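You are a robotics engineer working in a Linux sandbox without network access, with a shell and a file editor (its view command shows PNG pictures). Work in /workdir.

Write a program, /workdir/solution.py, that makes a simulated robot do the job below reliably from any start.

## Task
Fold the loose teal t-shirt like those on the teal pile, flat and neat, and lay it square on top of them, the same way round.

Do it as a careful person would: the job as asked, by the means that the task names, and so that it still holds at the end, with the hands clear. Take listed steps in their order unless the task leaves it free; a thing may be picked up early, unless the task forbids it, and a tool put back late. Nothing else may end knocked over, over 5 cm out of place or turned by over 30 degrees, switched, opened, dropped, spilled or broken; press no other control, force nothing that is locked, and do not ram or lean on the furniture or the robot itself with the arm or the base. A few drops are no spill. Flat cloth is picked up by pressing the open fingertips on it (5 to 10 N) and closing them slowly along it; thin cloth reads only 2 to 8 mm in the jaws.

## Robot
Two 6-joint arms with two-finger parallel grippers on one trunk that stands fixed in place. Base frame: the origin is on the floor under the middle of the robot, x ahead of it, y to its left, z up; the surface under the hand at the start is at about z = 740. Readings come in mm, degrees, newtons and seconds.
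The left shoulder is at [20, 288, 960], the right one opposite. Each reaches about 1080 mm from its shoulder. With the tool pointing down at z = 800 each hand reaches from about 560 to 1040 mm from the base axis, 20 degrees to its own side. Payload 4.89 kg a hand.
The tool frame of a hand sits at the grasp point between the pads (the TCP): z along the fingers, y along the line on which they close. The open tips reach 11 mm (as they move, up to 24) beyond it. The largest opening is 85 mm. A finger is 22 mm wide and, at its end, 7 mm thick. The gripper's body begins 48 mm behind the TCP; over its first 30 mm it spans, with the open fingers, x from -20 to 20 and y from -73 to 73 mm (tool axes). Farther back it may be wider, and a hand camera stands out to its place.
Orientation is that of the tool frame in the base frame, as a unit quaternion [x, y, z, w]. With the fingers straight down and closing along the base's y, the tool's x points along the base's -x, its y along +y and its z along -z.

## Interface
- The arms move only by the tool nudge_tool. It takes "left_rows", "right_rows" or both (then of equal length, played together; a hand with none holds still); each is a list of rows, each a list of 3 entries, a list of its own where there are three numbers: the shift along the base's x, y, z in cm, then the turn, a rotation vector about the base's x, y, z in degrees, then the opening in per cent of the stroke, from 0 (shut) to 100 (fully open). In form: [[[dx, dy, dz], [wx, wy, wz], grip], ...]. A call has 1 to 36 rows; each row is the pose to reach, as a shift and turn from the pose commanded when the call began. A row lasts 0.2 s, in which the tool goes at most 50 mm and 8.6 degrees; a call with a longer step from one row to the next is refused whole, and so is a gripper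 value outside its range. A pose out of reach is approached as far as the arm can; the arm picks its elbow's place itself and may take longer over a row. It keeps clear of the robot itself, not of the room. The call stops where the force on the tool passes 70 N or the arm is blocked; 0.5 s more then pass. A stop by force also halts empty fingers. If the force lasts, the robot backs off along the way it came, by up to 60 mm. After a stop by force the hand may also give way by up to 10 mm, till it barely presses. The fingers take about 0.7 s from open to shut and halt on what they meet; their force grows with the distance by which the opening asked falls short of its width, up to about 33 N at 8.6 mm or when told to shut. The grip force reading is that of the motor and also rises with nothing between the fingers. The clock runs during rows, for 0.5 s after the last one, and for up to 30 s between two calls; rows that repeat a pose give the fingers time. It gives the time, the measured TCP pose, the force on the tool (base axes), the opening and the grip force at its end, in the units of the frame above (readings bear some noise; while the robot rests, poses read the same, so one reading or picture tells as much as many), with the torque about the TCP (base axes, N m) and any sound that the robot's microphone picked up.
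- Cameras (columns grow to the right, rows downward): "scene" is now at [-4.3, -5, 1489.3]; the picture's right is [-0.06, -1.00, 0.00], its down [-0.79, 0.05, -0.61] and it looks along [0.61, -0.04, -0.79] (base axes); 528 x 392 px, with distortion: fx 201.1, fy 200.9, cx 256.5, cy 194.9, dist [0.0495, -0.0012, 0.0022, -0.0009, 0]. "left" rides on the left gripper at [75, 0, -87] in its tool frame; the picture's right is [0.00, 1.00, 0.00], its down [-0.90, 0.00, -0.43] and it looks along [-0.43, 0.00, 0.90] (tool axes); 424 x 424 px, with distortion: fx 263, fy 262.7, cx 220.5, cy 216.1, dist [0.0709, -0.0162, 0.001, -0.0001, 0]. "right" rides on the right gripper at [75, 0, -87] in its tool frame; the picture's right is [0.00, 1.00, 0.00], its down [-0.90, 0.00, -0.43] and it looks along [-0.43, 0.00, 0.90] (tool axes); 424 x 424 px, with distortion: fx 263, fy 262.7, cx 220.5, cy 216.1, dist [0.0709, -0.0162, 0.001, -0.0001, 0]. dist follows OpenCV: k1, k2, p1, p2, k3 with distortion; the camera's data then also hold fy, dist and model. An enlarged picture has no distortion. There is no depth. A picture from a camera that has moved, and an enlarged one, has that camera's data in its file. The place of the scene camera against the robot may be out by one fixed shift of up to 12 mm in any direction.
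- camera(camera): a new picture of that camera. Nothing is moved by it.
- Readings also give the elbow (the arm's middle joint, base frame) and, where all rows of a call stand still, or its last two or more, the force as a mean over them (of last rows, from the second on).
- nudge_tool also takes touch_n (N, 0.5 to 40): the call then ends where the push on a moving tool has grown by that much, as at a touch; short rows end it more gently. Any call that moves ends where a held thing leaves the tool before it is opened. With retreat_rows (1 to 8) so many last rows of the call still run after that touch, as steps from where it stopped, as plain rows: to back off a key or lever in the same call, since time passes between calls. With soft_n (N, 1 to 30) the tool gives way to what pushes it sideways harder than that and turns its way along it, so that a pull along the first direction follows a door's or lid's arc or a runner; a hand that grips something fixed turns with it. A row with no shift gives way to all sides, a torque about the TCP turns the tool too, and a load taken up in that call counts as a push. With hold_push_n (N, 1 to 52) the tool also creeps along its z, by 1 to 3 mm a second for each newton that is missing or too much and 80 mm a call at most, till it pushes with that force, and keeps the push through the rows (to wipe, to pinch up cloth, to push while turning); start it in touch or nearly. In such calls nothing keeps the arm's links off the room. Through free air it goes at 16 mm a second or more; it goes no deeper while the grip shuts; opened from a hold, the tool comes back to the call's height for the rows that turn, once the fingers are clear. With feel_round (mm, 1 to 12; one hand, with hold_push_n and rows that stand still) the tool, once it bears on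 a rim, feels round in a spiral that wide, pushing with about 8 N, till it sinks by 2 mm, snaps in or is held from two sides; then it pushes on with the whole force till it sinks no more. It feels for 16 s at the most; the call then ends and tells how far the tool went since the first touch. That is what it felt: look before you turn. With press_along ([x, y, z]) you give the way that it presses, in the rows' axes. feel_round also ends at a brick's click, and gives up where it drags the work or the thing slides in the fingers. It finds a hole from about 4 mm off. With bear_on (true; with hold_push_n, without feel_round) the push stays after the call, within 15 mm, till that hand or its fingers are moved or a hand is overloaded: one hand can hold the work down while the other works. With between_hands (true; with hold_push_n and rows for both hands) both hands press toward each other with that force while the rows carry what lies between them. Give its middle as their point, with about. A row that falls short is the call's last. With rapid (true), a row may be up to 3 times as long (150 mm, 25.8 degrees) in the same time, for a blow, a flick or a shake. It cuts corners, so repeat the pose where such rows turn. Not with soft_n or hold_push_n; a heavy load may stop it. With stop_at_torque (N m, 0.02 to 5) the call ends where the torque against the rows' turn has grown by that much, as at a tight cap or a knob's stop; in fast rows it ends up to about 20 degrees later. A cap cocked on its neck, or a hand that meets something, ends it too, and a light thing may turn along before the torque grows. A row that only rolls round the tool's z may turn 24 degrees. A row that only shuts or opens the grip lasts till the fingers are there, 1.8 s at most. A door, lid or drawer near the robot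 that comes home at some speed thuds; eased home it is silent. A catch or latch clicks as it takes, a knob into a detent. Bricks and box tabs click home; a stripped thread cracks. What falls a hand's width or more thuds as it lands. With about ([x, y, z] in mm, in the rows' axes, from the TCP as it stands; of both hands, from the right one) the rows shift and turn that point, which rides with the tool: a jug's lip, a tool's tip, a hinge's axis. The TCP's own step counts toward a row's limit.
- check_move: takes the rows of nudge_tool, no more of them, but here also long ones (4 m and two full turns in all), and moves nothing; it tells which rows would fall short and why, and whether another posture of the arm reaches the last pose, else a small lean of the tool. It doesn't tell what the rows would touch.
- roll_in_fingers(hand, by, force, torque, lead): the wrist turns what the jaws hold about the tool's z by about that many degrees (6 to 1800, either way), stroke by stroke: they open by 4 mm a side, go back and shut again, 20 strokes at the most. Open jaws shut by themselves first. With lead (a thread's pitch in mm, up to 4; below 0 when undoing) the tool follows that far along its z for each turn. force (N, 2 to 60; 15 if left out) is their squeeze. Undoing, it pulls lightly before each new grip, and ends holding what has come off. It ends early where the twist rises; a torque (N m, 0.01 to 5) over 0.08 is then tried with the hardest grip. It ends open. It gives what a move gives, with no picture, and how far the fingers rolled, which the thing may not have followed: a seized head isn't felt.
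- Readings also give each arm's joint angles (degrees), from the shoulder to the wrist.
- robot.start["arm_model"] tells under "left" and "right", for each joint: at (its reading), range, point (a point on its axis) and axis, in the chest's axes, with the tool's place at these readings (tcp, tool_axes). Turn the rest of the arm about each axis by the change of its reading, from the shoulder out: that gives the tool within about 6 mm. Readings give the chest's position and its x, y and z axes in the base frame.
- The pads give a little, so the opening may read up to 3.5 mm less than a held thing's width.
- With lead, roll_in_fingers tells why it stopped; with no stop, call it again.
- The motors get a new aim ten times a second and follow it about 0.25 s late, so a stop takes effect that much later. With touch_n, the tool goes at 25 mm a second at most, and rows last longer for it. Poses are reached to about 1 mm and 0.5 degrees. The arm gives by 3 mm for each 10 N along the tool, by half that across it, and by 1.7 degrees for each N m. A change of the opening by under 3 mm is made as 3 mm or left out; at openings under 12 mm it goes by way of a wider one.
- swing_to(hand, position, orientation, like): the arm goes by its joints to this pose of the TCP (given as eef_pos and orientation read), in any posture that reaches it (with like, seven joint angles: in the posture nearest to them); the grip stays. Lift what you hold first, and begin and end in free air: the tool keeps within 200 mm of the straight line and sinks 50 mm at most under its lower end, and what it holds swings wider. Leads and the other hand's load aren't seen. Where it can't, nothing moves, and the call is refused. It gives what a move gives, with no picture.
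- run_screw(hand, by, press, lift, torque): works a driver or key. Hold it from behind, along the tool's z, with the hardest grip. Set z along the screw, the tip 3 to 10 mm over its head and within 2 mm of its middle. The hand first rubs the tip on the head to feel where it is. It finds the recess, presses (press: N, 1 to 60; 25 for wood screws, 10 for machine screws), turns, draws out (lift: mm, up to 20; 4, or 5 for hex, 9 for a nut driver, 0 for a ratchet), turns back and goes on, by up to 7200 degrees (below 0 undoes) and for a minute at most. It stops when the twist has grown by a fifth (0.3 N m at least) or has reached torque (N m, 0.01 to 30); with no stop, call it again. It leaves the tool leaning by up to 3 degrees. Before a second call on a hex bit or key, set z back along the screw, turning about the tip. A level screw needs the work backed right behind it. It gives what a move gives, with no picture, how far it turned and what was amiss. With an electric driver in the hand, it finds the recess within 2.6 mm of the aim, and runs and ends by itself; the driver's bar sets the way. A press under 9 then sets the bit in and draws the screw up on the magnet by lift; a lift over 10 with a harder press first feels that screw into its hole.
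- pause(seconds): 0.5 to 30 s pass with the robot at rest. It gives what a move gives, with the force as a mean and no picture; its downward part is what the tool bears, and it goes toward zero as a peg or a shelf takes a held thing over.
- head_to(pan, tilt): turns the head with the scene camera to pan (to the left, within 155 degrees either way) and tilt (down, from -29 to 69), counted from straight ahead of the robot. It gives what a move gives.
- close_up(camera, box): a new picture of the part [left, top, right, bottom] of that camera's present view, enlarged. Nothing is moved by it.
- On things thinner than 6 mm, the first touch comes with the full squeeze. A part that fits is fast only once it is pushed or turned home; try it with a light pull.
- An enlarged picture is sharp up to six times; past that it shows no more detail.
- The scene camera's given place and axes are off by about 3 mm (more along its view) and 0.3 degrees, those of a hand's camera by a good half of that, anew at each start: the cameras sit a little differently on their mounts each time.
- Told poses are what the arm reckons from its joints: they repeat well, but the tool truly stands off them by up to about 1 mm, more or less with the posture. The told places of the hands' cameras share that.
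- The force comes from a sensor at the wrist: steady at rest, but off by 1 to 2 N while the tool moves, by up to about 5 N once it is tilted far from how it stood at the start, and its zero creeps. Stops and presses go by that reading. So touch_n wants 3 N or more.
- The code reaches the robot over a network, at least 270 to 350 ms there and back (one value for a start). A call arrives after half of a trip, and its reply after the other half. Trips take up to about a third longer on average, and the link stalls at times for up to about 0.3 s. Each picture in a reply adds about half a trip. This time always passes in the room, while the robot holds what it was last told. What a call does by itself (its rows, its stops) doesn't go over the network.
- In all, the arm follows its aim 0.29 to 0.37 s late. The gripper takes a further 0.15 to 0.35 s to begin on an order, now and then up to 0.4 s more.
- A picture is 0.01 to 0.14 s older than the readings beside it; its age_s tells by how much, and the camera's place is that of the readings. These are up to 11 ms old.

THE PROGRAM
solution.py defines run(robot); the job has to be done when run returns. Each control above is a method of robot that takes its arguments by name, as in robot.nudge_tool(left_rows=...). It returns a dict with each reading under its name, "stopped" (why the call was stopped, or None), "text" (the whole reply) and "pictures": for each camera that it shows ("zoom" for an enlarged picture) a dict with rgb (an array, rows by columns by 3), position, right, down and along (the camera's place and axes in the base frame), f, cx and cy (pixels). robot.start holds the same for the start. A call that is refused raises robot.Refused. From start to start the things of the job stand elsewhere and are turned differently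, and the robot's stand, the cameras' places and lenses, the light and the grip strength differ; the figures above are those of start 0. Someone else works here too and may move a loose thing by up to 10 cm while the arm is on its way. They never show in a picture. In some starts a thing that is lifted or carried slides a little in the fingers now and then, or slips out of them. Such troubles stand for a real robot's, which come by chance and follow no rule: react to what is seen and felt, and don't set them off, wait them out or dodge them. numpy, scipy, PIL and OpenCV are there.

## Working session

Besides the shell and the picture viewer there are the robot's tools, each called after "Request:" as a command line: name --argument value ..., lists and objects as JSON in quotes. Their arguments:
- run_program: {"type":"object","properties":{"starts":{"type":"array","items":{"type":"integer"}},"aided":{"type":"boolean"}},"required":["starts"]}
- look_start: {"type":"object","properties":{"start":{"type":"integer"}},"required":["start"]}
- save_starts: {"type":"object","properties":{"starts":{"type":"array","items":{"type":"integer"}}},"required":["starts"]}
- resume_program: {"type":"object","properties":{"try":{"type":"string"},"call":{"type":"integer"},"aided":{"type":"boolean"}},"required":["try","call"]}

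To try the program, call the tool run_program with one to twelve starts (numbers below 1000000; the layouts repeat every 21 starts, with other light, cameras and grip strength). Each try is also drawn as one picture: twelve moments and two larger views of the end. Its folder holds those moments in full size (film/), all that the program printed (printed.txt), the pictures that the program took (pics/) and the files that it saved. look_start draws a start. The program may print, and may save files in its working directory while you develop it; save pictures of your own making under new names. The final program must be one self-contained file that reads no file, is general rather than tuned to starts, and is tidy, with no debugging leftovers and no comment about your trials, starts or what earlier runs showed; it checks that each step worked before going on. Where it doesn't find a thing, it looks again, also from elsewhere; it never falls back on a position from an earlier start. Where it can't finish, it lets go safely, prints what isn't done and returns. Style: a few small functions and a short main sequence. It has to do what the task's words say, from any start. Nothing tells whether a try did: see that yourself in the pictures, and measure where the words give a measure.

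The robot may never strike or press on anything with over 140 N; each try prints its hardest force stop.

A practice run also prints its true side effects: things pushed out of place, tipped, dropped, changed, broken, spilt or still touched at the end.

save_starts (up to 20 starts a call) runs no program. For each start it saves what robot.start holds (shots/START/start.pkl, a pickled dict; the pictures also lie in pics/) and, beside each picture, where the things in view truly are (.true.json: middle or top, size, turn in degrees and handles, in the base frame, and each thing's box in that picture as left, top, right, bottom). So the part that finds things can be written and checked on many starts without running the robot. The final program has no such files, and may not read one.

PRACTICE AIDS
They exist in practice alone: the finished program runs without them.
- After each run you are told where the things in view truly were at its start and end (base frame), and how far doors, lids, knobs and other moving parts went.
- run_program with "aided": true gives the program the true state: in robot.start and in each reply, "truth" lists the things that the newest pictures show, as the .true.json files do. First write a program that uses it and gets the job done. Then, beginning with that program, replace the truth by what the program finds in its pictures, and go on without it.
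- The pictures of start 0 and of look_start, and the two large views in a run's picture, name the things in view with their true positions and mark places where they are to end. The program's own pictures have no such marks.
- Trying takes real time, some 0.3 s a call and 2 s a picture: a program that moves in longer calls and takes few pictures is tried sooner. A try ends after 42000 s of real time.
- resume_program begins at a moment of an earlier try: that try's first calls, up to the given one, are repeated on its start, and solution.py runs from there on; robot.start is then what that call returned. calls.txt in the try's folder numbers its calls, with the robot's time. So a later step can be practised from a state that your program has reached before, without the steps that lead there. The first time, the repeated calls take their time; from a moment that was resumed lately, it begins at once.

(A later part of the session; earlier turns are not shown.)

View /tmp/m0.png

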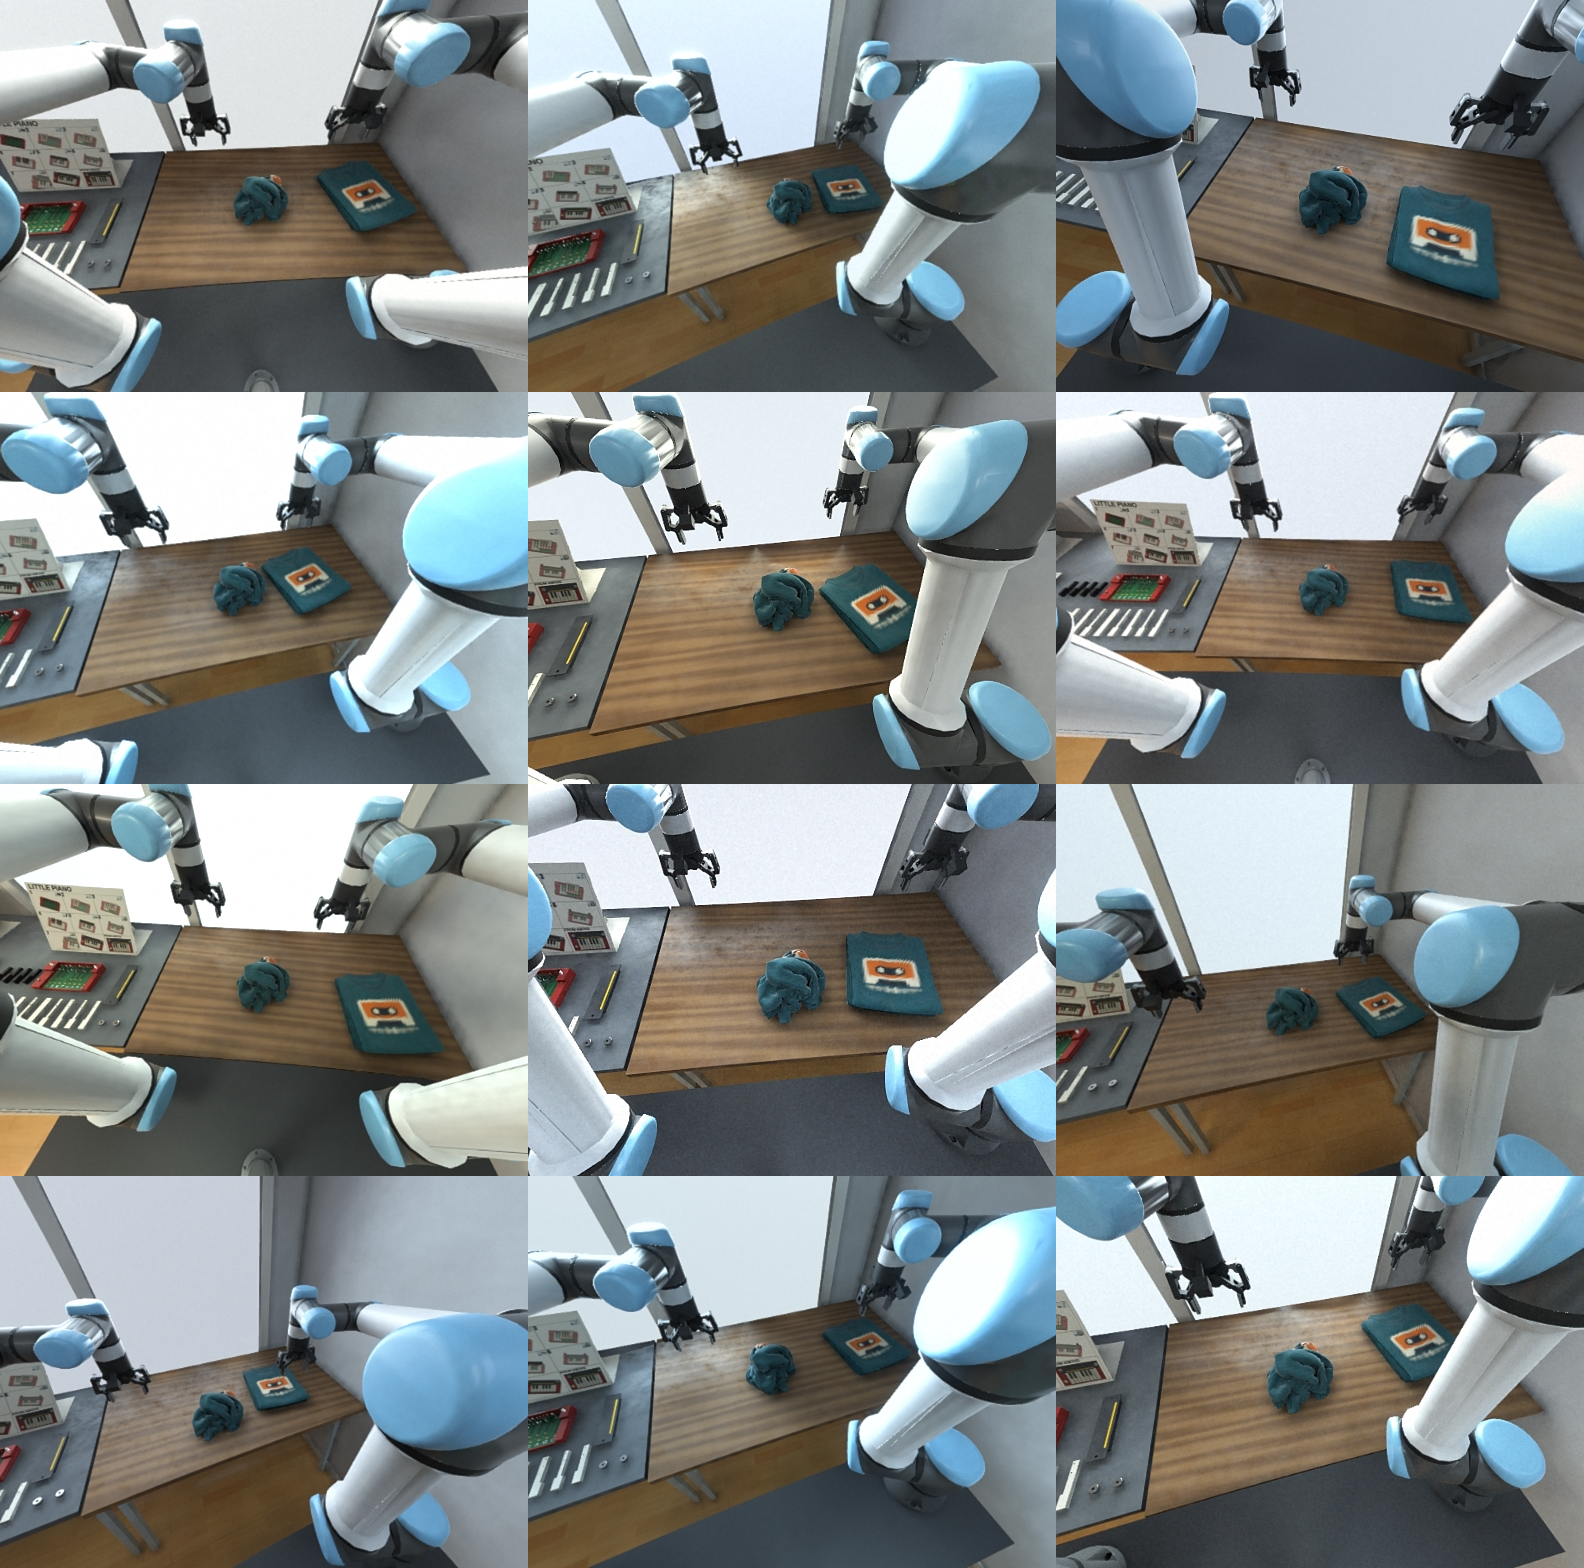

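View /tmp/m1.png

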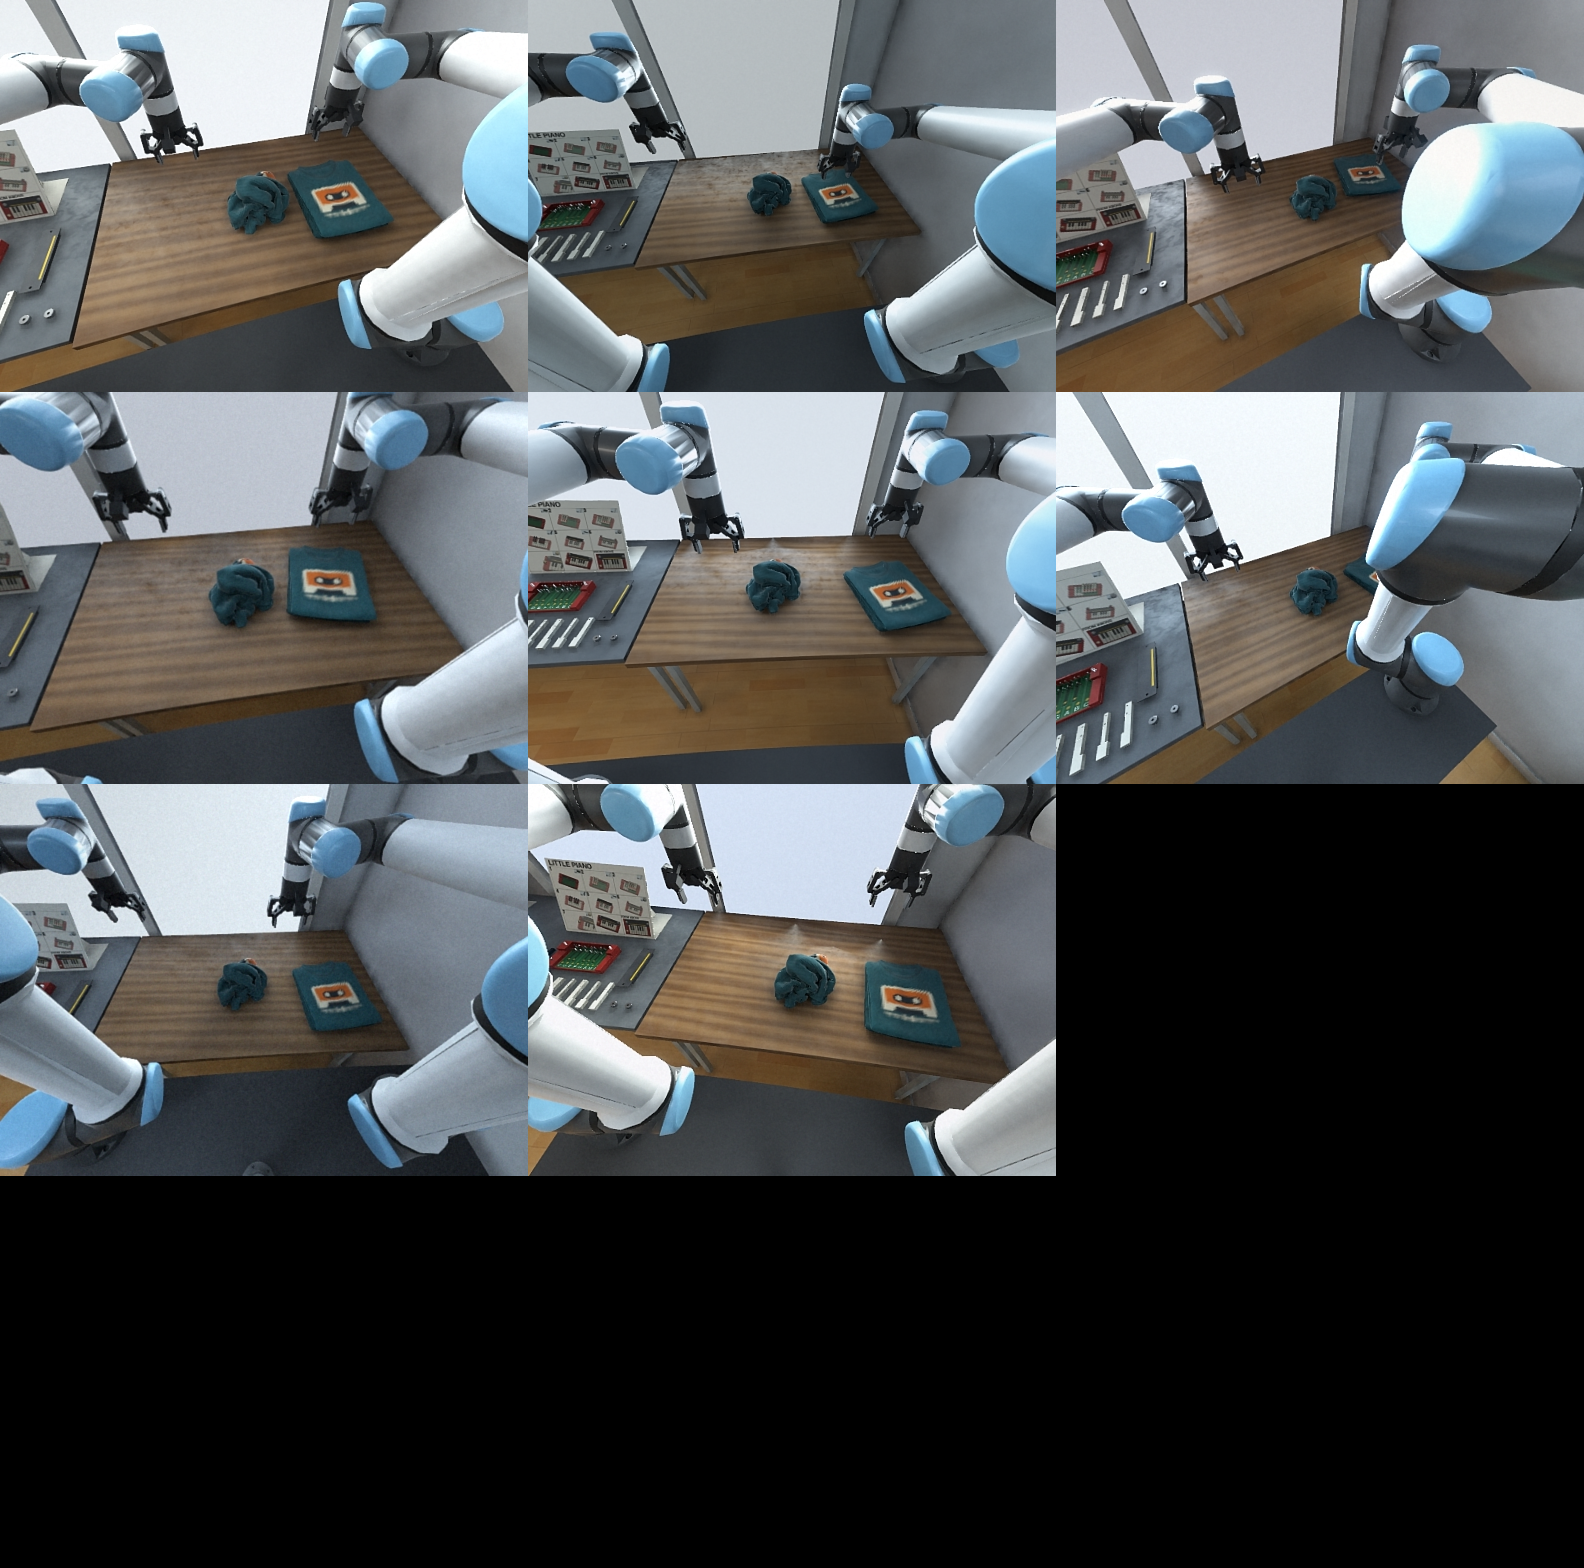

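```bash
mkdir -p /workdir/dev && cd /workdir/dev && cat > geo.py <<'E'
import numpy as np, cv2, pickle, json
def project(pic, P):
    d = np.asarray(P, float) - np.asarray(pic['position'])
    z = d @ np.asarray(pic['along']); 
    x = d @ np.asarray(pic['right']) / z; y = d @ np.asarray(pic['down']) / z
    k = pic.get('dist')
    if k is not None:
        r2 = x*x+y*y; s = 1+k[0]*r2+k[1]*r2*r2+k[4]*r2**3
        x, y = x*s+2*k[2]*x*y+k[3]*(r2+2*x*x), y*s+k[2]*(r2+2*y*y)+2*k[3]*x*y
        z = np.where(r2>4, -1, z)
    u = pic['f']*x+pic['cx']; v = pic.get('fy',pic['f'])*y+pic['cy']
    return np.stack([np.where(z>1,u,-1e4),np.where(z>1,v,-1e4)],-1)
def top(pic, z=740, x0=1200, y0=900, H=1200, W=2000, res=4):
    r,c = np.mgrid[0:int(H/res),0:int(W/res)]
    P = np.stack([x0-r*res, y0-c*res, np.full(r.shape,z)],-1)
    uv = project(pic,P).astype(np.float32)
    return cv2.remap(pic['rgb'],uv[...,0],uv[...,1],cv2.INTER_LINEAR)
def loadpic(p):
    d=json.load(open(p.replace('.png','.json'))); d['rgb']=cv2.imread(p)[...,::-1].copy(); return d
def save(p,im): cv2.imwrite(p,im[...,::-1] if im.ndim==3 else im)
E
python3 - <<'E'
from geo import *
ims=[]
for s in range(20):
    d=pickle.load(open(f'../shots/{s}/start.pkl','rb'))
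    im=top(d['pictures']['scene'],res=5)
    for x in range(0,1201,200): cv2.line(im,(0,(1200-x)//5),(400,(1200-x)//5),(255,255,0),1)
    for y in range(-1000,901,200): cv2.line(im,((900-y)//5,0),((900-y)//5,240),(255,255,0) if y else (255,0,0),1)
    cv2.putText(im,str(s),(5,20),0,0.7,(255,0,0),2)
    ims.append(im)
    print(s,d['left_eef_pos'],d['right_eef_pos'],d['left_orientation'],d['head pan, tilt'],d['chest position'],d['pictures']['scene']['position'],d['pictures']['scene']['f'],d['pictures']['left']['f'],d['pictures']['scene']['rgb'].shape)
save('/tmp/a.png',np.vstack([np.hstack(ims[i*4:i*4+4]) for i in range(5)]))
E
```

```text
0 [545.1, 131.5, 1063.6] [479.4, -289.5, 1111.6] [0.0, 1.0, -0.001, 0.0] [-3.6, 52.5] [-0.1, -0.1, 960.1] [  -4.3   -5.  1489.3] 201.1 263.0 (392, 528, 3)
1 [559.9, -19.4, 1095.0] [556.8, -498.8, 1090.8] [0.0, 1.0, 0.0, 0.0] [-20.0, 45.0] [-0.2, -0.0, 959.9] [  -1.6  -30.7 1500.5] 199.9 263.0 (392, 528, 3)
2 [686.4, 311.4, 1046.4] [523.5, -199.5, 1118.7] [0.0, 1.0, -0.001, -0.001] [14.4, 50.1] [0.1, -0.1, 960.0] [  -4.1   20.9 1492.7] 269.1 263.0 (392, 528, 3)
3 [526.0, 193.7, 1111.4] [596.6, -280.8, 1051.1] [0.001, 1.0, -0.001, 0.0] [-12.1, 50.1] [0.0, 0.1, 959.9] [  -3.3  -17.7 1492.8] 210.3 263.0 (392, 528, 3)
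4 [548.9, 114.9, 1093.3] [714.8, -336.3, 1019.6] [-0.001, 1.0, 0.0, 0.0] [-9.2, 48.4] [-0.0, -0.0, 960.0] [-7.0000e-01 -1.3800e+01  1.4953e+03] 245.8 263.0 (392, 528, 3)
5 [527.9, 186.8, 1110.3] [644.9, -356.4, 1065.9] [0.001, 1.0, 0.0, -0.001] [1.6, 51.9] [-0.0, 0.1, 960.0] [  -3.4    2.4 1490.2] 190.9 263.0 (392, 528, 3)
6 [514.7, 221.3, 1106.2] [526.2, -193.0, 1069.2] [0.0, 1.0, -0.001, 0.001] [4.7, 53.1] [-0.0, -0.0, 960.1] [  -5.1    6.7 1488.4] 198.4 263.0 (392, 528, 3)
7 [668.2, 187.1, 1031.3] [573.7, -430.9, 1054.0] [0.0, 1.0, 0.0, 0.0] [-5.1, 54.9] [-0.0, -0.2, 959.9] [  -7.2   -7.1 1485.9] 251.8 263.0 (392, 528, 3)
8 [515.4, 220.2, 1080.8] [699.3, -329.1, 1043.6] [0.0, 1.0, 0.0, 0.0] [-12.4, 36.9] [-0.1, 0.1, 960.0] [   8.3  -20.7 1513.8] 229.0 263.0 (392, 528, 3)
9 [634.2, 148.8, 1043.8] [535.6, -411.2, 1049.7] [0.0, 1.0, 0.0, 0.0] [-22.9, 35.9] [0.1, 0.0, 960.0] [   3.6  -37.8 1515.5] 209.1 263.0 (392, 528, 3)
10 [556.6, 64.4, 1046.1] [507.4, -516.8, 1067.8] [0.0, 1.0, 0.0, 0.001] [-19.5, 48.2] [-0.1, 0.0, 959.9] [  -4.3  -28.9 1495.6] 219.7 263.0 (392, 528, 3)
11 [470.3, 59.1, 1119.0] [610.3, -487.0, 1054.9] [0.0, 1.0, 0.0, -0.001] [-14.1, 54.0] [-0.1, -0.1, 960.0] [  -8.2  -19.5 1487.2] 246.6 263.0 (392, 528, 3)
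12 [555.6, 70.4, 1034.6] [535.5, -371.0, 1050.3] [0.0, 1.0, 0.0, 0.0] [-13.5, 49.6] [-0.1, -0.0, 960.0] [  -3.2  -19.9 1493.6] 243.6 263.0 (392, 528, 3)
13 [646.9, 297.3, 1115.1] [543.2, -281.5, 1019.8] [0.0, 1.0, 0.0, 0.0] [-7.6, 45.6] [0.0, 0.0, 960.0] [   2.4  -11.8 1499.6] 197.3 263.0 (392, 528, 3)
14 [558.2, -53.8, 1060.2] [455.4, -525.7, 1100.3] [0.0, 1.0, -0.001, 0.0] [-23.4, 43.0] [-0.1, 0.0, 960.0] [  -1.8  -36.4 1503.8] 217.8 263.0 (392, 528, 3)
15 [532.2, 175.5, 1093.5] [541.9, -301.1, 1061.3] [0.001, 1.0, 0.0, 0.001] [-7.5, 50.4] [-0.0, 0.0, 959.9] [  -2.5  -11.  1492.4] 260.3 263.0 (392, 528, 3)
16 [537.0, 158.9, 1113.2] [645.2, -332.7, 1074.4] [0.0, 1.0, 0.0, 0.0] [-2.4, 44.7] [-0.1, 0.1, 960.1] [   4.    -3.7 1501. ] 247.2 263.0 (392, 528, 3)
17 [559.4, -34.2, 1056.7] [422.9, -635.8, 1095.7] [0.001, 1.0, 0.001, 0.0] [-29.3, 45.5] [-0.1, -0.1, 960.0] [  -8.1  -43.7 1499.8] 210.1 263.0 (392, 528, 3)
18 [627.9, 415.1, 1070.2] [543.2, -137.3, 1093.9] [0.0, 1.0, 0.0, 0.0] [-3.1, 51.4] [-0.2, 0.0, 960.1] [  -3.    -4.5 1490.8] 193.8 263.0 (392, 528, 3)
19 [551.3, 326.2, 1103.4] [612.2, -215.1, 1100.4] [0.0, 1.0, 0.0, 0.0] [7.3, 51.3] [0.1, -0.1, 960.1] [  -3.4   10.6 1491. ] 230.5 263.0 (392, 528, 3)
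```

View /tmp/a.png

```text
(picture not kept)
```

```bash
cd /workdir
cat > solution.py <<'E'
import numpy as np, time, os
from scipy.spatial.transform import Rotation as R

def run(robot):
    s = robot.start
    print(os.getcwd())
    print(s.get('truth'))
    t=time.time()
    r = robot.close_up(camera='scene', box=[215,160,305,240]); print(time.time()-t, r['text'], r['pictures']['zoom']['rgb'].shape)
    r = robot.close_up(camera='scene', box=[305,145,430,245]); print(time.time()-t)
    p=np.array(s['left_eef_pos']); q=np.array(s['right_eef_pos'])
    dl=(np.array([480,-30,1000])-p)/10; dr=(np.array([470,-490,1030])-q)/10
    n=8
    r=robot.nudge_tool(left_rows=[[list(dl*(i+1)/n),[0,0,0],100] for i in range(n)], right_rows=[[list(dr*(i+1)/n),[0,0,0],100] for i in range(n)])
    print(time.time()-t, r['text'], list(r.keys()), list(r['pictures']))
    r=robot.close_up(camera='left', box=[0,0,424,424]); print(time.time()-t, r['pictures']['zoom']['rgb'].shape)
    r=robot.close_up(camera='right', box=[0,0,424,424]); print(time.time()-t)
    r=robot.camera(camera='right'); print(time.time()-t)
    r=robot.check_move(left_rows=[[[0,0,60],[0,0,0],100],[[60,0,60],[0,0,0],100]]); print(r)
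    r=robot.pause(seconds=2); print(time.time()-t, r['text'])
E
```

```text
(no output)
```

Request:
run_program --starts '[0]' --aided true

```text
start 0: the program ran to its end; ended at 9 s after 8 calls; force stops 0; side effects: none; picture: runs/002_start0/film.png
truly, at the start (base frame, mm): loose teal t-shirt middle [519.0, -47.0, 781.0], its own corners (two of the hem, then the upper outer ends) [[406.0, 40.0, 742.0], [526.0, -30.0, 741.0], [412.0, -90.0, 743.0], [481.0, 51.0, 741.0]], the middle of its top edge [648.0, -103.0, 749.0], 13% lying open; folded teal t-shirt middle [542.0, -496.0, 769.0], turned -72.0 degrees; folded teal t-shirt middle [553.0, -488.0, 749.0], turned -75.0 degrees
truly, at the end (base frame, mm): loose teal t-shirt middle [519.0, -47.0, 781.0], its own corners (two of the hem, then the upper outer ends) [[406.0, 40.0, 742.0], [526.0, -30.0, 741.0], [412.0, -90.0, 743.0], [481.0, 51.0, 741.0]], the middle of its top edge [648.0, -103.0, 749.0], 13% lying open; folded teal t-shirt middle [542.0, -496.0, 769.0], turned -72.0 degrees; folded teal t-shirt middle [553.0, -488.0, 749.0], turned -75.0 degrees
 0.0001], [0.0, -0.0001, 1.0]]
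head pan, tilt: [-3.6, 52.5] ['stopped', 'text', 'clock', 'left_eef_pos', 'left_orientation', 'left_force', 'left_torque', 'left_gripper_width', 'left_finger_force', 'left_joint angles', 'left_elbow', 'right_eef_pos', 'right_orientation', 'right_force', 'right_torque', 'right_gripper_width', 'right_finger_force', 'right_joint angles', 'right_elbow', "left joints allow a turn about the tool's z of", "right joints allow a turn about the tool's z of", 'chest position', 'chest axes', 'head pan, tilt', 'truth', 'pictures'] []
13.08917760848999 (424, 424, 3)
15.257622957229614
17.130030393600464
{'stopped': None, 'text': 'left hand would fall short: row 1, 2 (row 1: joint 3 at its end (1 is at the shoulder); short by 235.0 mm and 0.0 degrees; no clear posture reaches the last pose from here)', 'left hand would fall short': 'row 1, 2 (row 1: joint 3 at its end (1 is at the shoulder); short by 235.0 mm and 0.0 degrees; no clear posture reaches the last pose from here)', 'truth': [{'name': 'loose teal t-shirt', 'centre': [519.0, -47.0, 781.0], 'corners': [[402.0, 40.0, 752.0], [468.0, -149.0, 770.0], [651.0, -97.0, 742.0], [565.0, 64.0, 747.0]], 'top_z': 881.0, 'own_corners': [[406.0, 40.0, 742.0], [526.0, -30.0, 741.0], [412.0, -90.0, 743.0], [481.0, 51.0, 741.0]], 'lies_open': 0.13, 'neck': [648.0, -103.0, 749.0]}, {'name': 'folded teal t-shirt', 'centre': [542.0, -496.0, 769.0], 'size': [286.0, 372.0, 20.0], 'yaw': -72.0, 'tilt': 0, 'foot_top_z': [760.0, 779.0]}, {'name': 'folded teal t-shirt', 'centre': [553.0, -488.0, 749.0], 'size': [286.0, 372.0, 20.0], 'yaw': -75.0, 'tilt': 0, 'foot_top_z': [736.0, 762.0]}], 'pictures': {}}
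24.135000944137573 clock: 8.4
left_eef_pos: [479.8, -30.3, 999.8]
left_orientation: [-0.001, 1.0, -0.001, 0.0]
left_force: [0.4, 0.7, -0.1]
left_mean force: [0.46, 0.37, -0.1]
left_torque: [-0.1, 0.06, 0.0]
left_gripper_width: 85.1
left_finger_force: 0.0
left_joint angles: [34.4, 17.6, 0.0, 90.7, 108.4, 90.0, 34.5]
left_elbow: [162.0, 341.9, 1365.1]
right_eef_pos: [470.2, -490.1, 1030.4]
right_orientation: [-0.001, 1.0, 0.0, 0.0]
right_force: [1.0, 0.5, 0.4]
right_mean force: [0.93, 0.41, 0.41]
right_torque: [-0.07, 0.15, -0.01]
right_gripper_width: 85.1
right_finger_force: 0.0
right_joint angles: [-28.5, -11.4, 0.0, 116.9, 105.5, 89.9, -28.6]
right_elbow: [-10.8, -374.1, 1376.9]
chest position: [-0.1, -0.1, 960.1]
chest axes: [[1.0, 0.0, 0.0], [0.0, 1.0, 0.0], [0.0, 0.0, 1.0]]
head pan, tilt: [-3.6, 52.5]
```

```bash
cd /workdir; ls -R runs | head -50; cut -c1-400 runs/002_start0/printed.txt | head -40; cat runs/002_start0/calls.txt | cut -c1-200; cd runs/002_start0/pics; python3 -c "
from PIL import Image; import glob
fs=sorted(glob.glob('*zoom*.png')); print(fs)
W=Image.new('RGB',(1500,1400))
for i,f in enumerate(fs):
    im=Image.open(f); print(im.size); W.paste(im.resize((int(im.width*1.5),int(im.height*1.5)),Image.LANCZOS),((i%2)*750,(i//2)*700))
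W.save('/tmp/a.png')"
```

```text
runs:
002_start0

runs/002_start0:
calls.txt
film
film.png
pics
printed.txt
solution.py

runs/002_start0/film:
00_0s.png
01_0s.png
02_0s.png
03_6s.png
04_6s.png
05_6s.png
06_6s.png
07_6s.png
08_6s.png
09_9s.png
10_9s.png
11_9s.png

runs/002_start0/pics:
000_left.json
000_left.png
000_right.json
000_right.png
000_scene.json
000_scene.png
001_zoom.json
001_zoom.png
002_zoom.json
002_zoom.png
004_zoom.json
004_zoom.png
005_zoom.json
005_zoom.png
006_right.json
006_right.png
/workdir/runs/002_start0
[{'name': 'loose teal t-shirt', 'centre': [519.0, -47.0, 781.0], 'corners': [[402.0, 40.0, 752.0], [468.0, -149.0, 770.0], [651.0, -97.0, 742.0], [565.0, 64.0, 747.0]], 'top_z': 881.0, 'own_corners': [[406.0, 40.0, 742.0], [526.0, -30.0, 741.0], [412.0, -90.0, 743.0], [481.0, 51.0, 741.0]], 'lies_open': 0.13, 'neck': [648.0, -103.0, 749.0]}, {'name': 'folded teal t-shirt', 'centre': [542.0, -496.0
1.4779436588287354 4.92 times; it has an f, cx and cy of its own (393, 528, 3)
3.7144603729248047
11.770593404769897 clock: 3.6
left_eef_pos: [479.9, -30.4, 999.8]
left_orientation: [0.0, 1.0, 0.0, 0.0]
left_force: [0.6, 0.3, -0.2]
left_torque: [-0.06, 0.1, 0.0]
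left_gripper_width: 85.1
left_finger_force: 0.1
left_joint angles: [34.5, 17.6, 0.0, 90.7, 108.3, 90.0, 34.5]
left_elbow: [162.0, 340.9, 1365.0]
right_eef_pos: [470.0, -490.6, 1029.8]
right_orientation: [0.0, 1.0, 0.002, 0.0]
right_force: [0.9, 0.7, 0.5]
right_torque: [-0.1, 0.13, -0.01]
right_gripper_width: 85.1
right_finger_force: 0.1
right_joint angles: [-28.6, -11.4, 0.0, 116.9, 105.4, 89.8, -28.7]
right_elbow: [-9.9, -374.0, 1377.0]
left joints allow a turn about the tool's z of: [210.0, -140.0]
right joints allow a turn about the tool's z of: [200.0, -140.0]
chest position: [-0.1, -0.2, 960.1]
chest axes: [[1.0, -0.0001, 0.0], [0.0001, 1.0, 0.0001], [0.0, -0.0001, 1.0]]
head pan, tilt: [-3.6, 52.5] ['stopped', 'text', 'clock', 'left_eef_pos', 'left_orientation', 'left_force', 'left_torque', 'left_gripper_width', 'left_finger_force', 'left_joint angles', 'left_elbow', 'right_eef_pos', 'right_orientation', 'right_force', 'right_torque', 'right_gripper_width', 'right_finger_force', 'right_joint angles', 'right_elbow', "left joints allow a turn about the tool's z of"
13.08917760848999 (424, 424, 3)
15.257622957229614
17.130030393600464
{'stopped': None, 'text': 'left hand would fall short: row 1, 2 (row 1: joint 3 at its end (1 is at the shoulder); short by 235.0 mm and 0.0 degrees; no clear posture reaches the last pose from here)', 'left hand would fall short': 'row 1, 2 (row 1: joint 3 at its end (1 is at the shoulder); short by 235.0 mm and 0.0 degrees; no clear posture reaches the last pose from here)', 'truth': [{'name': '
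24.135000944137573 clock: 8.4
left_eef_pos: [479.8, -30.3, 999.8]
left_orientation: [-0.001, 1.0, -0.001, 0.0]
left_force: [0.4, 0.7, -0.1]
left_mean force: [0.46, 0.37, -0.1]
left_torque: [-0.1, 0.06, 0.0]
left_gripper_width: 85.1
left_finger_force: 0.0
left_joint angles: [34.4, 17.6, 0.0, 90.7, 108.4, 90.0, 34.5]
left_elbow: [162.0, 341.9, 1365.1]
1 0.2 s close_up
2 0.8 s close_up
3 3.6 s nudge_tool
4 3.9 s close_up
5 4.5 s close_up
6 5.0 s camera
7 5.5 s check_move
8 8.4 s pause
['001_zoom.png', '002_zoom.png', '004_zoom.png', '005_zoom.png']
(528, 393)
(528, 393)
(424, 424)
(424, 424)
```

View /tmp/a.png

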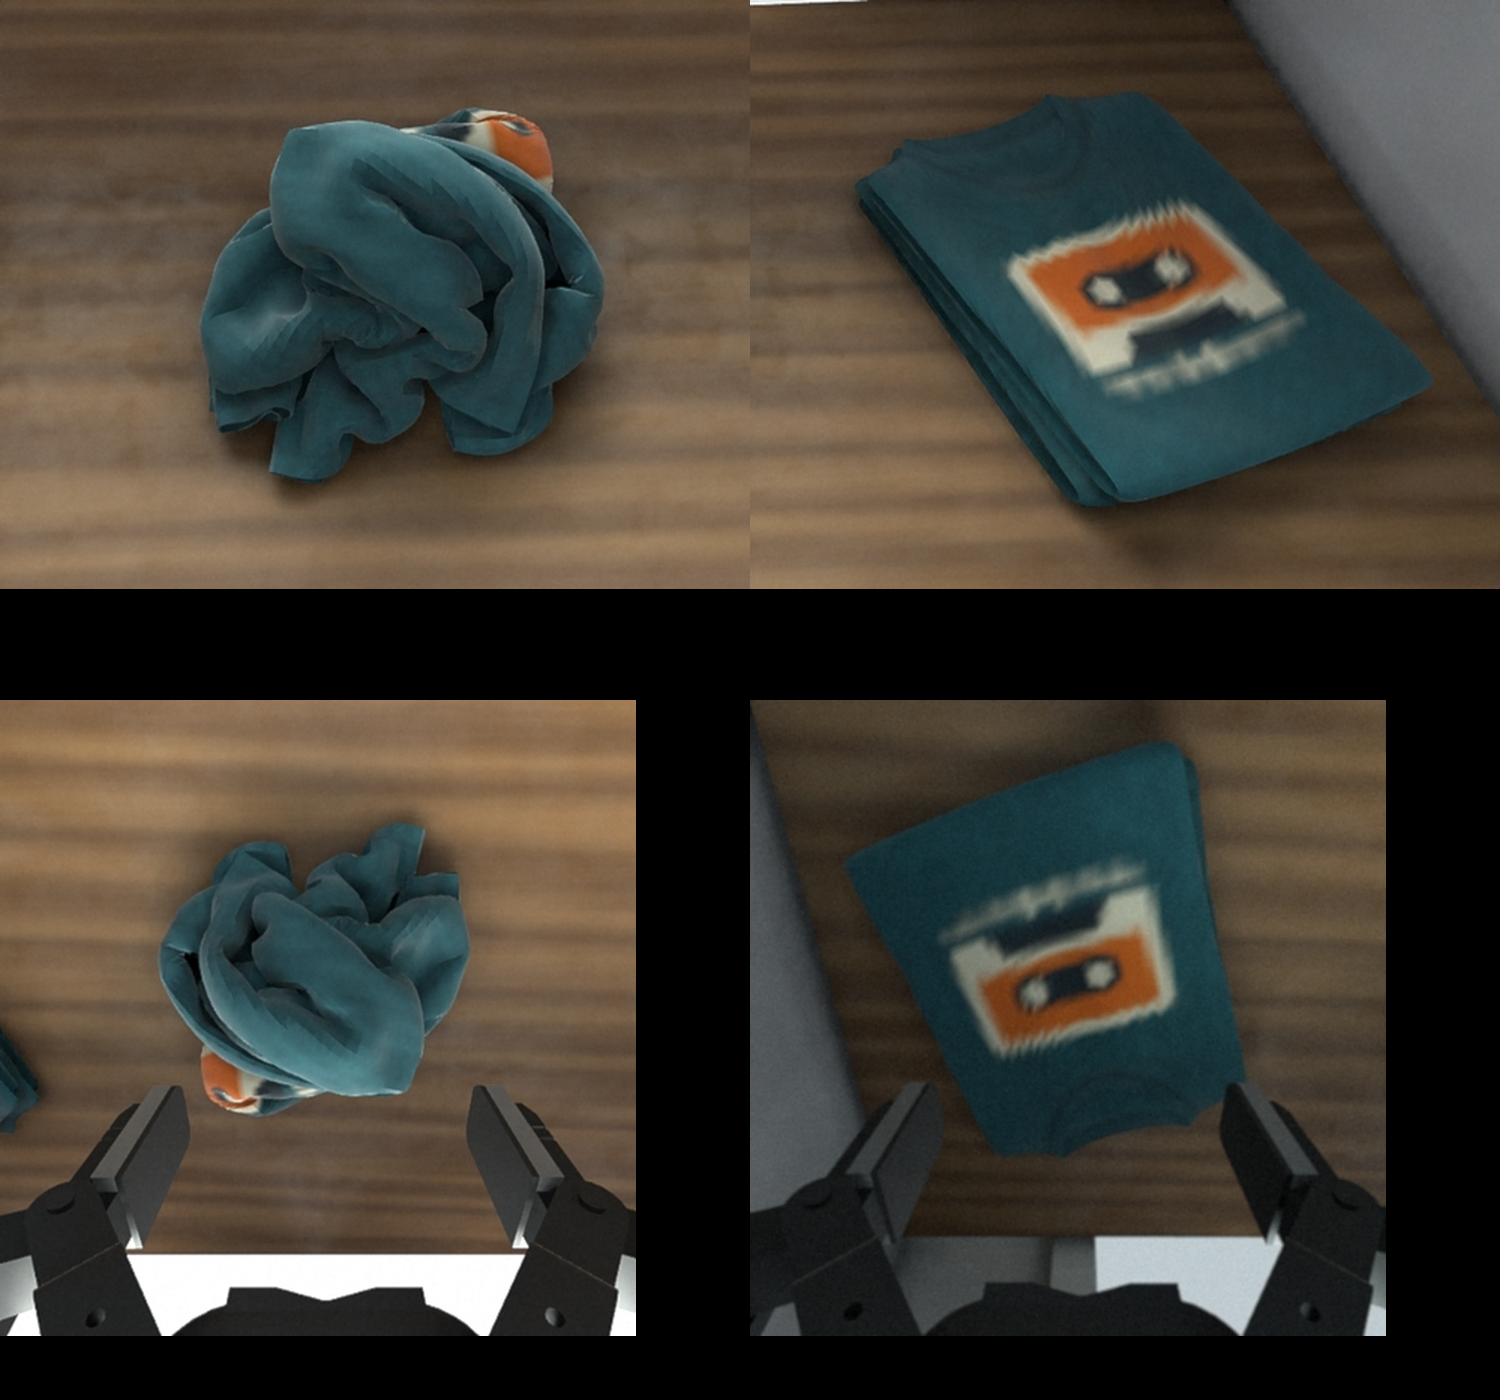

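View /workdir/runs/002_start0/film.png

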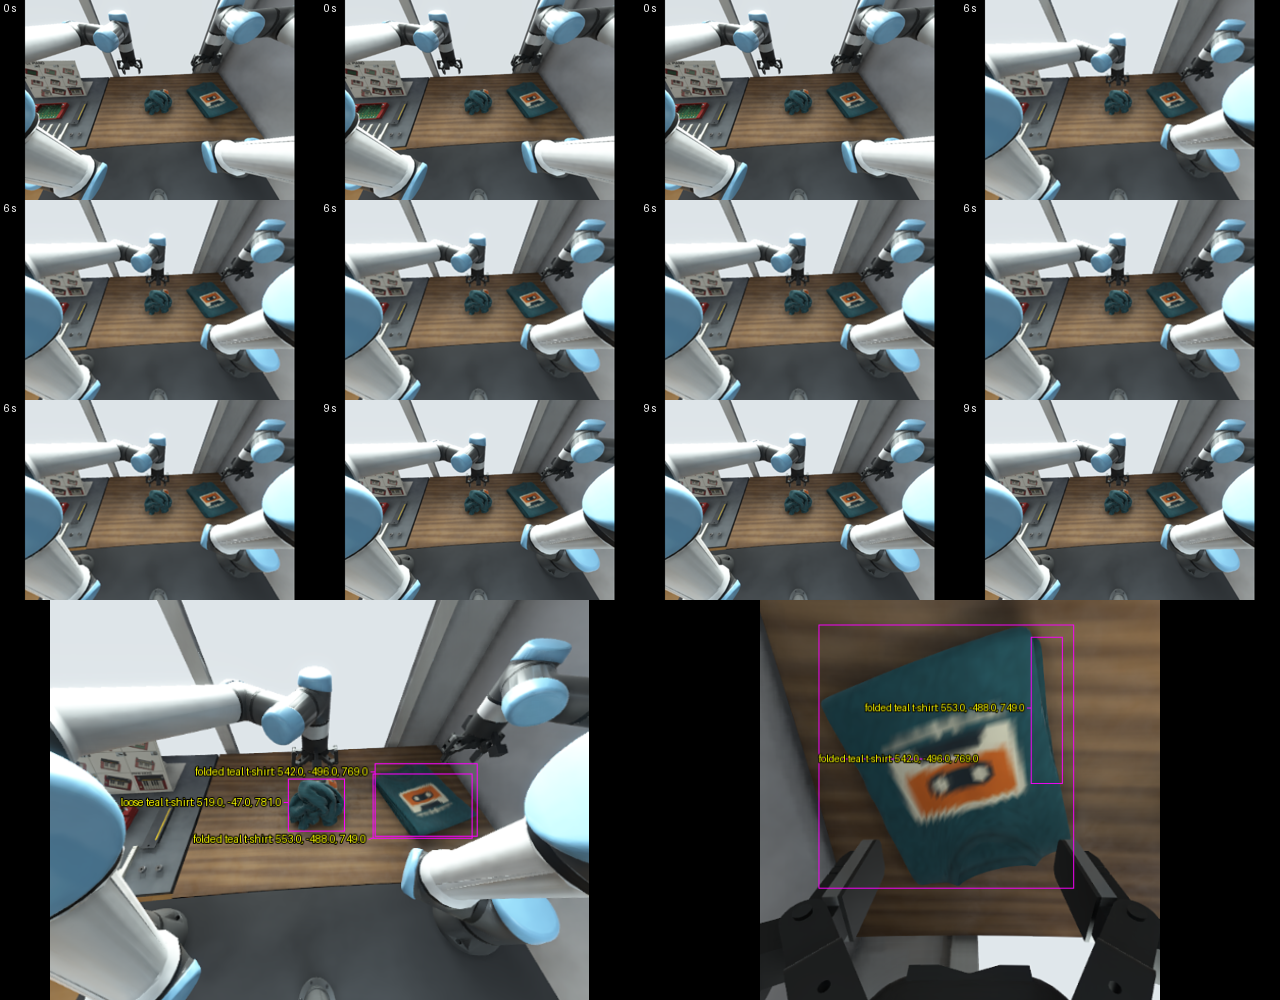

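```bash
cd /workdir/dev && cat > lib.py <<'E'
import numpy as np, time, pickle, cv2
from scipy.spatial.transform import Rotation as Rot, Slerp
from geo import *
SIDE={'left':1,'right':-1}
OTHER={'left':'right','right':'left'}
DOWN=Rot.from_quat([0,1,0,0])
def tool(heading=0,tilt=0,spin=0):
    return Rot.from_euler('ZYZ',[heading,-tilt,spin],degrees=True)*DOWN
def ik(hand,p,rot):
    s=SIDE[hand]; M=rot.as_matrix(); tz=M[:,2]
    w=np.asarray(p,float)-242*tz-[60,420*s,960]
    d=np.hypot(w[0],w[1])
    if d<135: return None
    phi=np.arctan2(w[1],w[0])+s*np.arcsin(131/d)
    e=np.array([np.cos(phi),np.sin(phi),0]); n=np.array([-e[1],e[0],0])
    a5=np.cross(tz,n); 
    if np.linalg.norm(a5)<1e-6: return None
    a5/=np.linalg.norm(a5)
    w4=w-100*a5; r,h=w4@e,w4[2]
    c=(r*r+h*h-425**2-392**2)/(2*425*392)
    if abs(c)>1: return None
    q3=np.arccos(c); q1=np.arctan2(r,h)-np.arctan2(392*np.sin(q3),425+392*c)
    q4=q1+q3+np.arctan2(a5[2],a5@e)
    q5=np.arccos(np.clip(-s*tz@n,-1,1))
    q6=s*np.arctan2(-M[:,1]@a5,-M[:,0]@a5)
    return np.degrees([-s*phi,q1,0,q3,q4,q5,q6])
class Rig:
    def __init__(s,robot):
        s.robot=robot; s.r=dict(robot.start); s.t0=time.time()
        if 'left_eef_pos' not in s.r: s.r.update(robot.pause(seconds=0.5))
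        s.grip={h:(0 if s.r[h+'_gripper_width']<20 else min(100,s.r[h+'_gripper_width']/0.85)) for h in SIDE}
    def pos(s,h): return np.array(s.r[h+'_eef_pos'],float)
    def rot(s,h): return Rot.from_quat(s.r[h+'_orientation'])
    def log(s,tag=''):
        r=s.r
        t=[x for x in r.get('truth',[]) if 'loose' in x['name']]
        print(f"[{time.time()-s.t0:.0f}s/{r['clock']:.0f}] {tag} stop={r['stopped']}", *[f"{h[0]}:{np.round(s.pos(h)).astype(int).tolist()} w{r[h+'_gripper_width']} F{r[h+'_force']}" for h in SIDE], flush=True)
    def truth(s):
        t=[x for x in s.r.get('truth',[]) if 'loose' in x['name']]
        if t: print('   ',{k:v for k,v in t[0].items() if k not in('name','box')},flush=True); return t[0]
    def move(s,*legs,speed=240,turn=42,hold=0,tag='',**kw):
        """legs: dicts hand->(pos,rot,grip) (None keeps)"""
        hands=[h for h in SIDE if any(h in l for l in legs)]
        cur={h:(s.pos(h),s.rot(h),s.grip[h]) for h in hands}; path=[]
        for l in legs:
            nxt={h:tuple(c if v is None else v for c,v in zip(cur[h],(tuple(l.get(h,()))+(None,)*3)[:3])) for h in hands}
            n=max(max(np.linalg.norm(np.asarray(nxt[h][0])-cur[h][0])/(l.get('speed',speed)*.2),np.degrees((nxt[h][1]*cur[h][1].inv()).magnitude())/(turn*.2)) for h in hands)
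            n=max(int(np.ceil(n)),l.get('rows',1))
            for i in range(1,n+1):
                f=i/n
                path.append({h:(np.asarray(cur[h][0])*(1-f)+np.asarray(nxt[h][0])*f,Rot.from_rotvec((nxt[h][1]*cur[h][1].inv()).as_rotvec()*f)*cur[h][1],cur[h][2]*(1-f)+nxt[h][2]*f) for h in hands})
            cur=nxt
        path+=[path[-1]]*hold
        for k in range(0,len(path),36):
            rows={}
            for h in hands:
                p0,r0=(s.pos(h),s.rot(h)) if k==0 else path[k-1][h][:2]
                rows[h+'_rows']=[[((w[h][0]-p0)/10).tolist(),(w[h][1]*r0.inv()).as_rotvec(degrees=True).tolist(),float(np.clip(w[h][2],0,100))] for w in path[k:k+36]]
            r=s.robot.nudge_tool(**rows,**kw); s.r.update(r)
            extra=[l for l in r['text'].split('\n') if not l.startswith(('clock','left_','right_','chest','head','left joints','right joints'))]
            if extra: print('   !',extra)
            if r['stopped']: break
        for h in hands: s.grip[h]=cur[h][2]
        s.log(tag); return r
    def pause(s,t): s.r.update(s.robot.pause(seconds=t)); s.log('pause')
    def head(s,pan,tilt): s.r.update(s.robot.head_to(pan=pan,tilt=tilt))
    def cam(s,c,box=None):
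        r=s.robot.camera(camera=c) if box is None else s.robot.close_up(camera=c,box=[int(b) for b in box])
        if 'truth' in r: s.r['truth']=r['truth']
        return r['pictures'][c if box is None else 'zoom']
E
cat > mont.py <<'E'
import sys,glob
from PIL import Image, ImageDraw
# usage: mont.py out cols width files...
out,cols,w=sys.argv[1],int(sys.argv[2]),int(sys.argv[3]); fs=sys.argv[4:]
ims=[Image.open(f).convert('RGB') for f in fs]
h=max(int(w*min(i.height/i.width,0.85)) for i in ims) if len({i.size for i in ims})>1 else int(w*ims[0].height/ims[0].width)
W=Image.new('RGB',(cols*w,h*((len(fs)+cols-1)//cols)))
for k,(f,i) in enumerate(zip(fs,ims)):
    sc=min(w/i.width,h/i.height); i=i.resize((int(i.width*sc),int(i.height*sc)),Image.LANCZOS)
    p=f.split('/'); run=[x for x in p if '_start' in x]
    ImageDraw.Draw(i).text((3,3),(run[0]+' ' if run else '')+p[-1][:-4],fill=(255,0,0))
    W.paste(i,((k%cols)*w,(k//cols)*h))
W.save(out)
E
python3 - <<'E'
from lib import *
print(ik('left',[479.8,-30.3,999.8],tool()).round(1), [34.4, 17.6, 0.0, 90.7, 108.4, 90.0, 34.5])
print(ik('right',[470.2,-490.1,1030.4],tool()).round(1), [-28.5, -11.4, 0.0, 116.9, 105.5, 89.9, -28.6])
d=pickle.load(open('../shots/0/start.pkl','rb'))
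def fk(m,q):
    R=Rot.identity(); t=np.zeros(3)
    for a,p,d in zip(m['axis'],m['point'],np.radians(np.array(q)-m['at'])):
        r=Rot.from_rotvec(np.array(a)*d); t=t+R.apply(np.array(p)-r.apply(p)); R=R*r
    return R.apply(m['tcp'])+t+[0,0,960], R*Rot.from_matrix(np.array(m['tool_axes']).T)
for h in SIDE:
    for r in [tool(30,40,50),tool(-50,80,-100)]:
        q=ik(h,[600,50,1000],r); p,R=fk(d['arm_model'][h],q); print(q.round(0),p.round(0),np.degrees((R*r.inv()).magnitude()))
print(ik('left',[520,80,1720],tool(-20,85)))
E
cat > ../solution.py <<'E'
import sys; sys.path.insert(0,'/workdir/dev')
from lib import *
def run(robot):
    g=Rig(robot); L,R='left','right'
    g.move({L:([420,35,850],tool(),70),R:([450,-450,1100],tool(),100)},{L:([420,35,800],)},tag='above')
    g.cam(L)
    g.move({L:([420,35,740],)},touch_n=6,tag='touch')
    g.cam(L)
    g.move({L:(None,None,0),'rows':8},hold_push_n=6,hold=2,tag='close')
    print(g.r['text'])
    g.cam(L)
    g.move({L:([450,60,1000],)},tag='lift'); g.cam('scene'); g.truth()
    g.move({L:([520,80,1300],tool(-20,40))},{L:([520,80,1740],tool(-20,88))},tag='lift')
    g.head(5,25)
    g.cam('scene'); g.truth()
    for i in range(3):
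        g.pause(0.5); g.truth()
    g.cam('scene',[150,0,380,392])
    print(g.r['text'])
E
```

```text
[ 34.7  17.7   0.   90.6 108.3  90.   34.7] [34.4, 17.6, 0.0, 90.7, 108.4, 90.0, 34.5]
[-28.  -11.2   0.  116.7 105.5  90.  -28. ] [-28.5, -11.4, 0.0, 116.9, 105.5, 89.9, -28.6]
[ 35.  22.   0.  99. 140. 126. 109.] [ 598.   48. 1000.] 0.009904044138951369
[   8.   35.    0.  124.  235.   49. -109.] [ 600.   47. 1000.] 0.019511083435191635
[ 31.  22.   0. 105. 167.  90. -50.] [ 598.   53. 1000.] 0.004271249430013936
[  49.   47.    0.   65.   68.  166. -126.] [ 598.   52. 1000.] 0.005579769395005031
[ 25.66920533   2.30167665   0.          46.76729287 134.04451885
  95.64756201   0.49571026]
```

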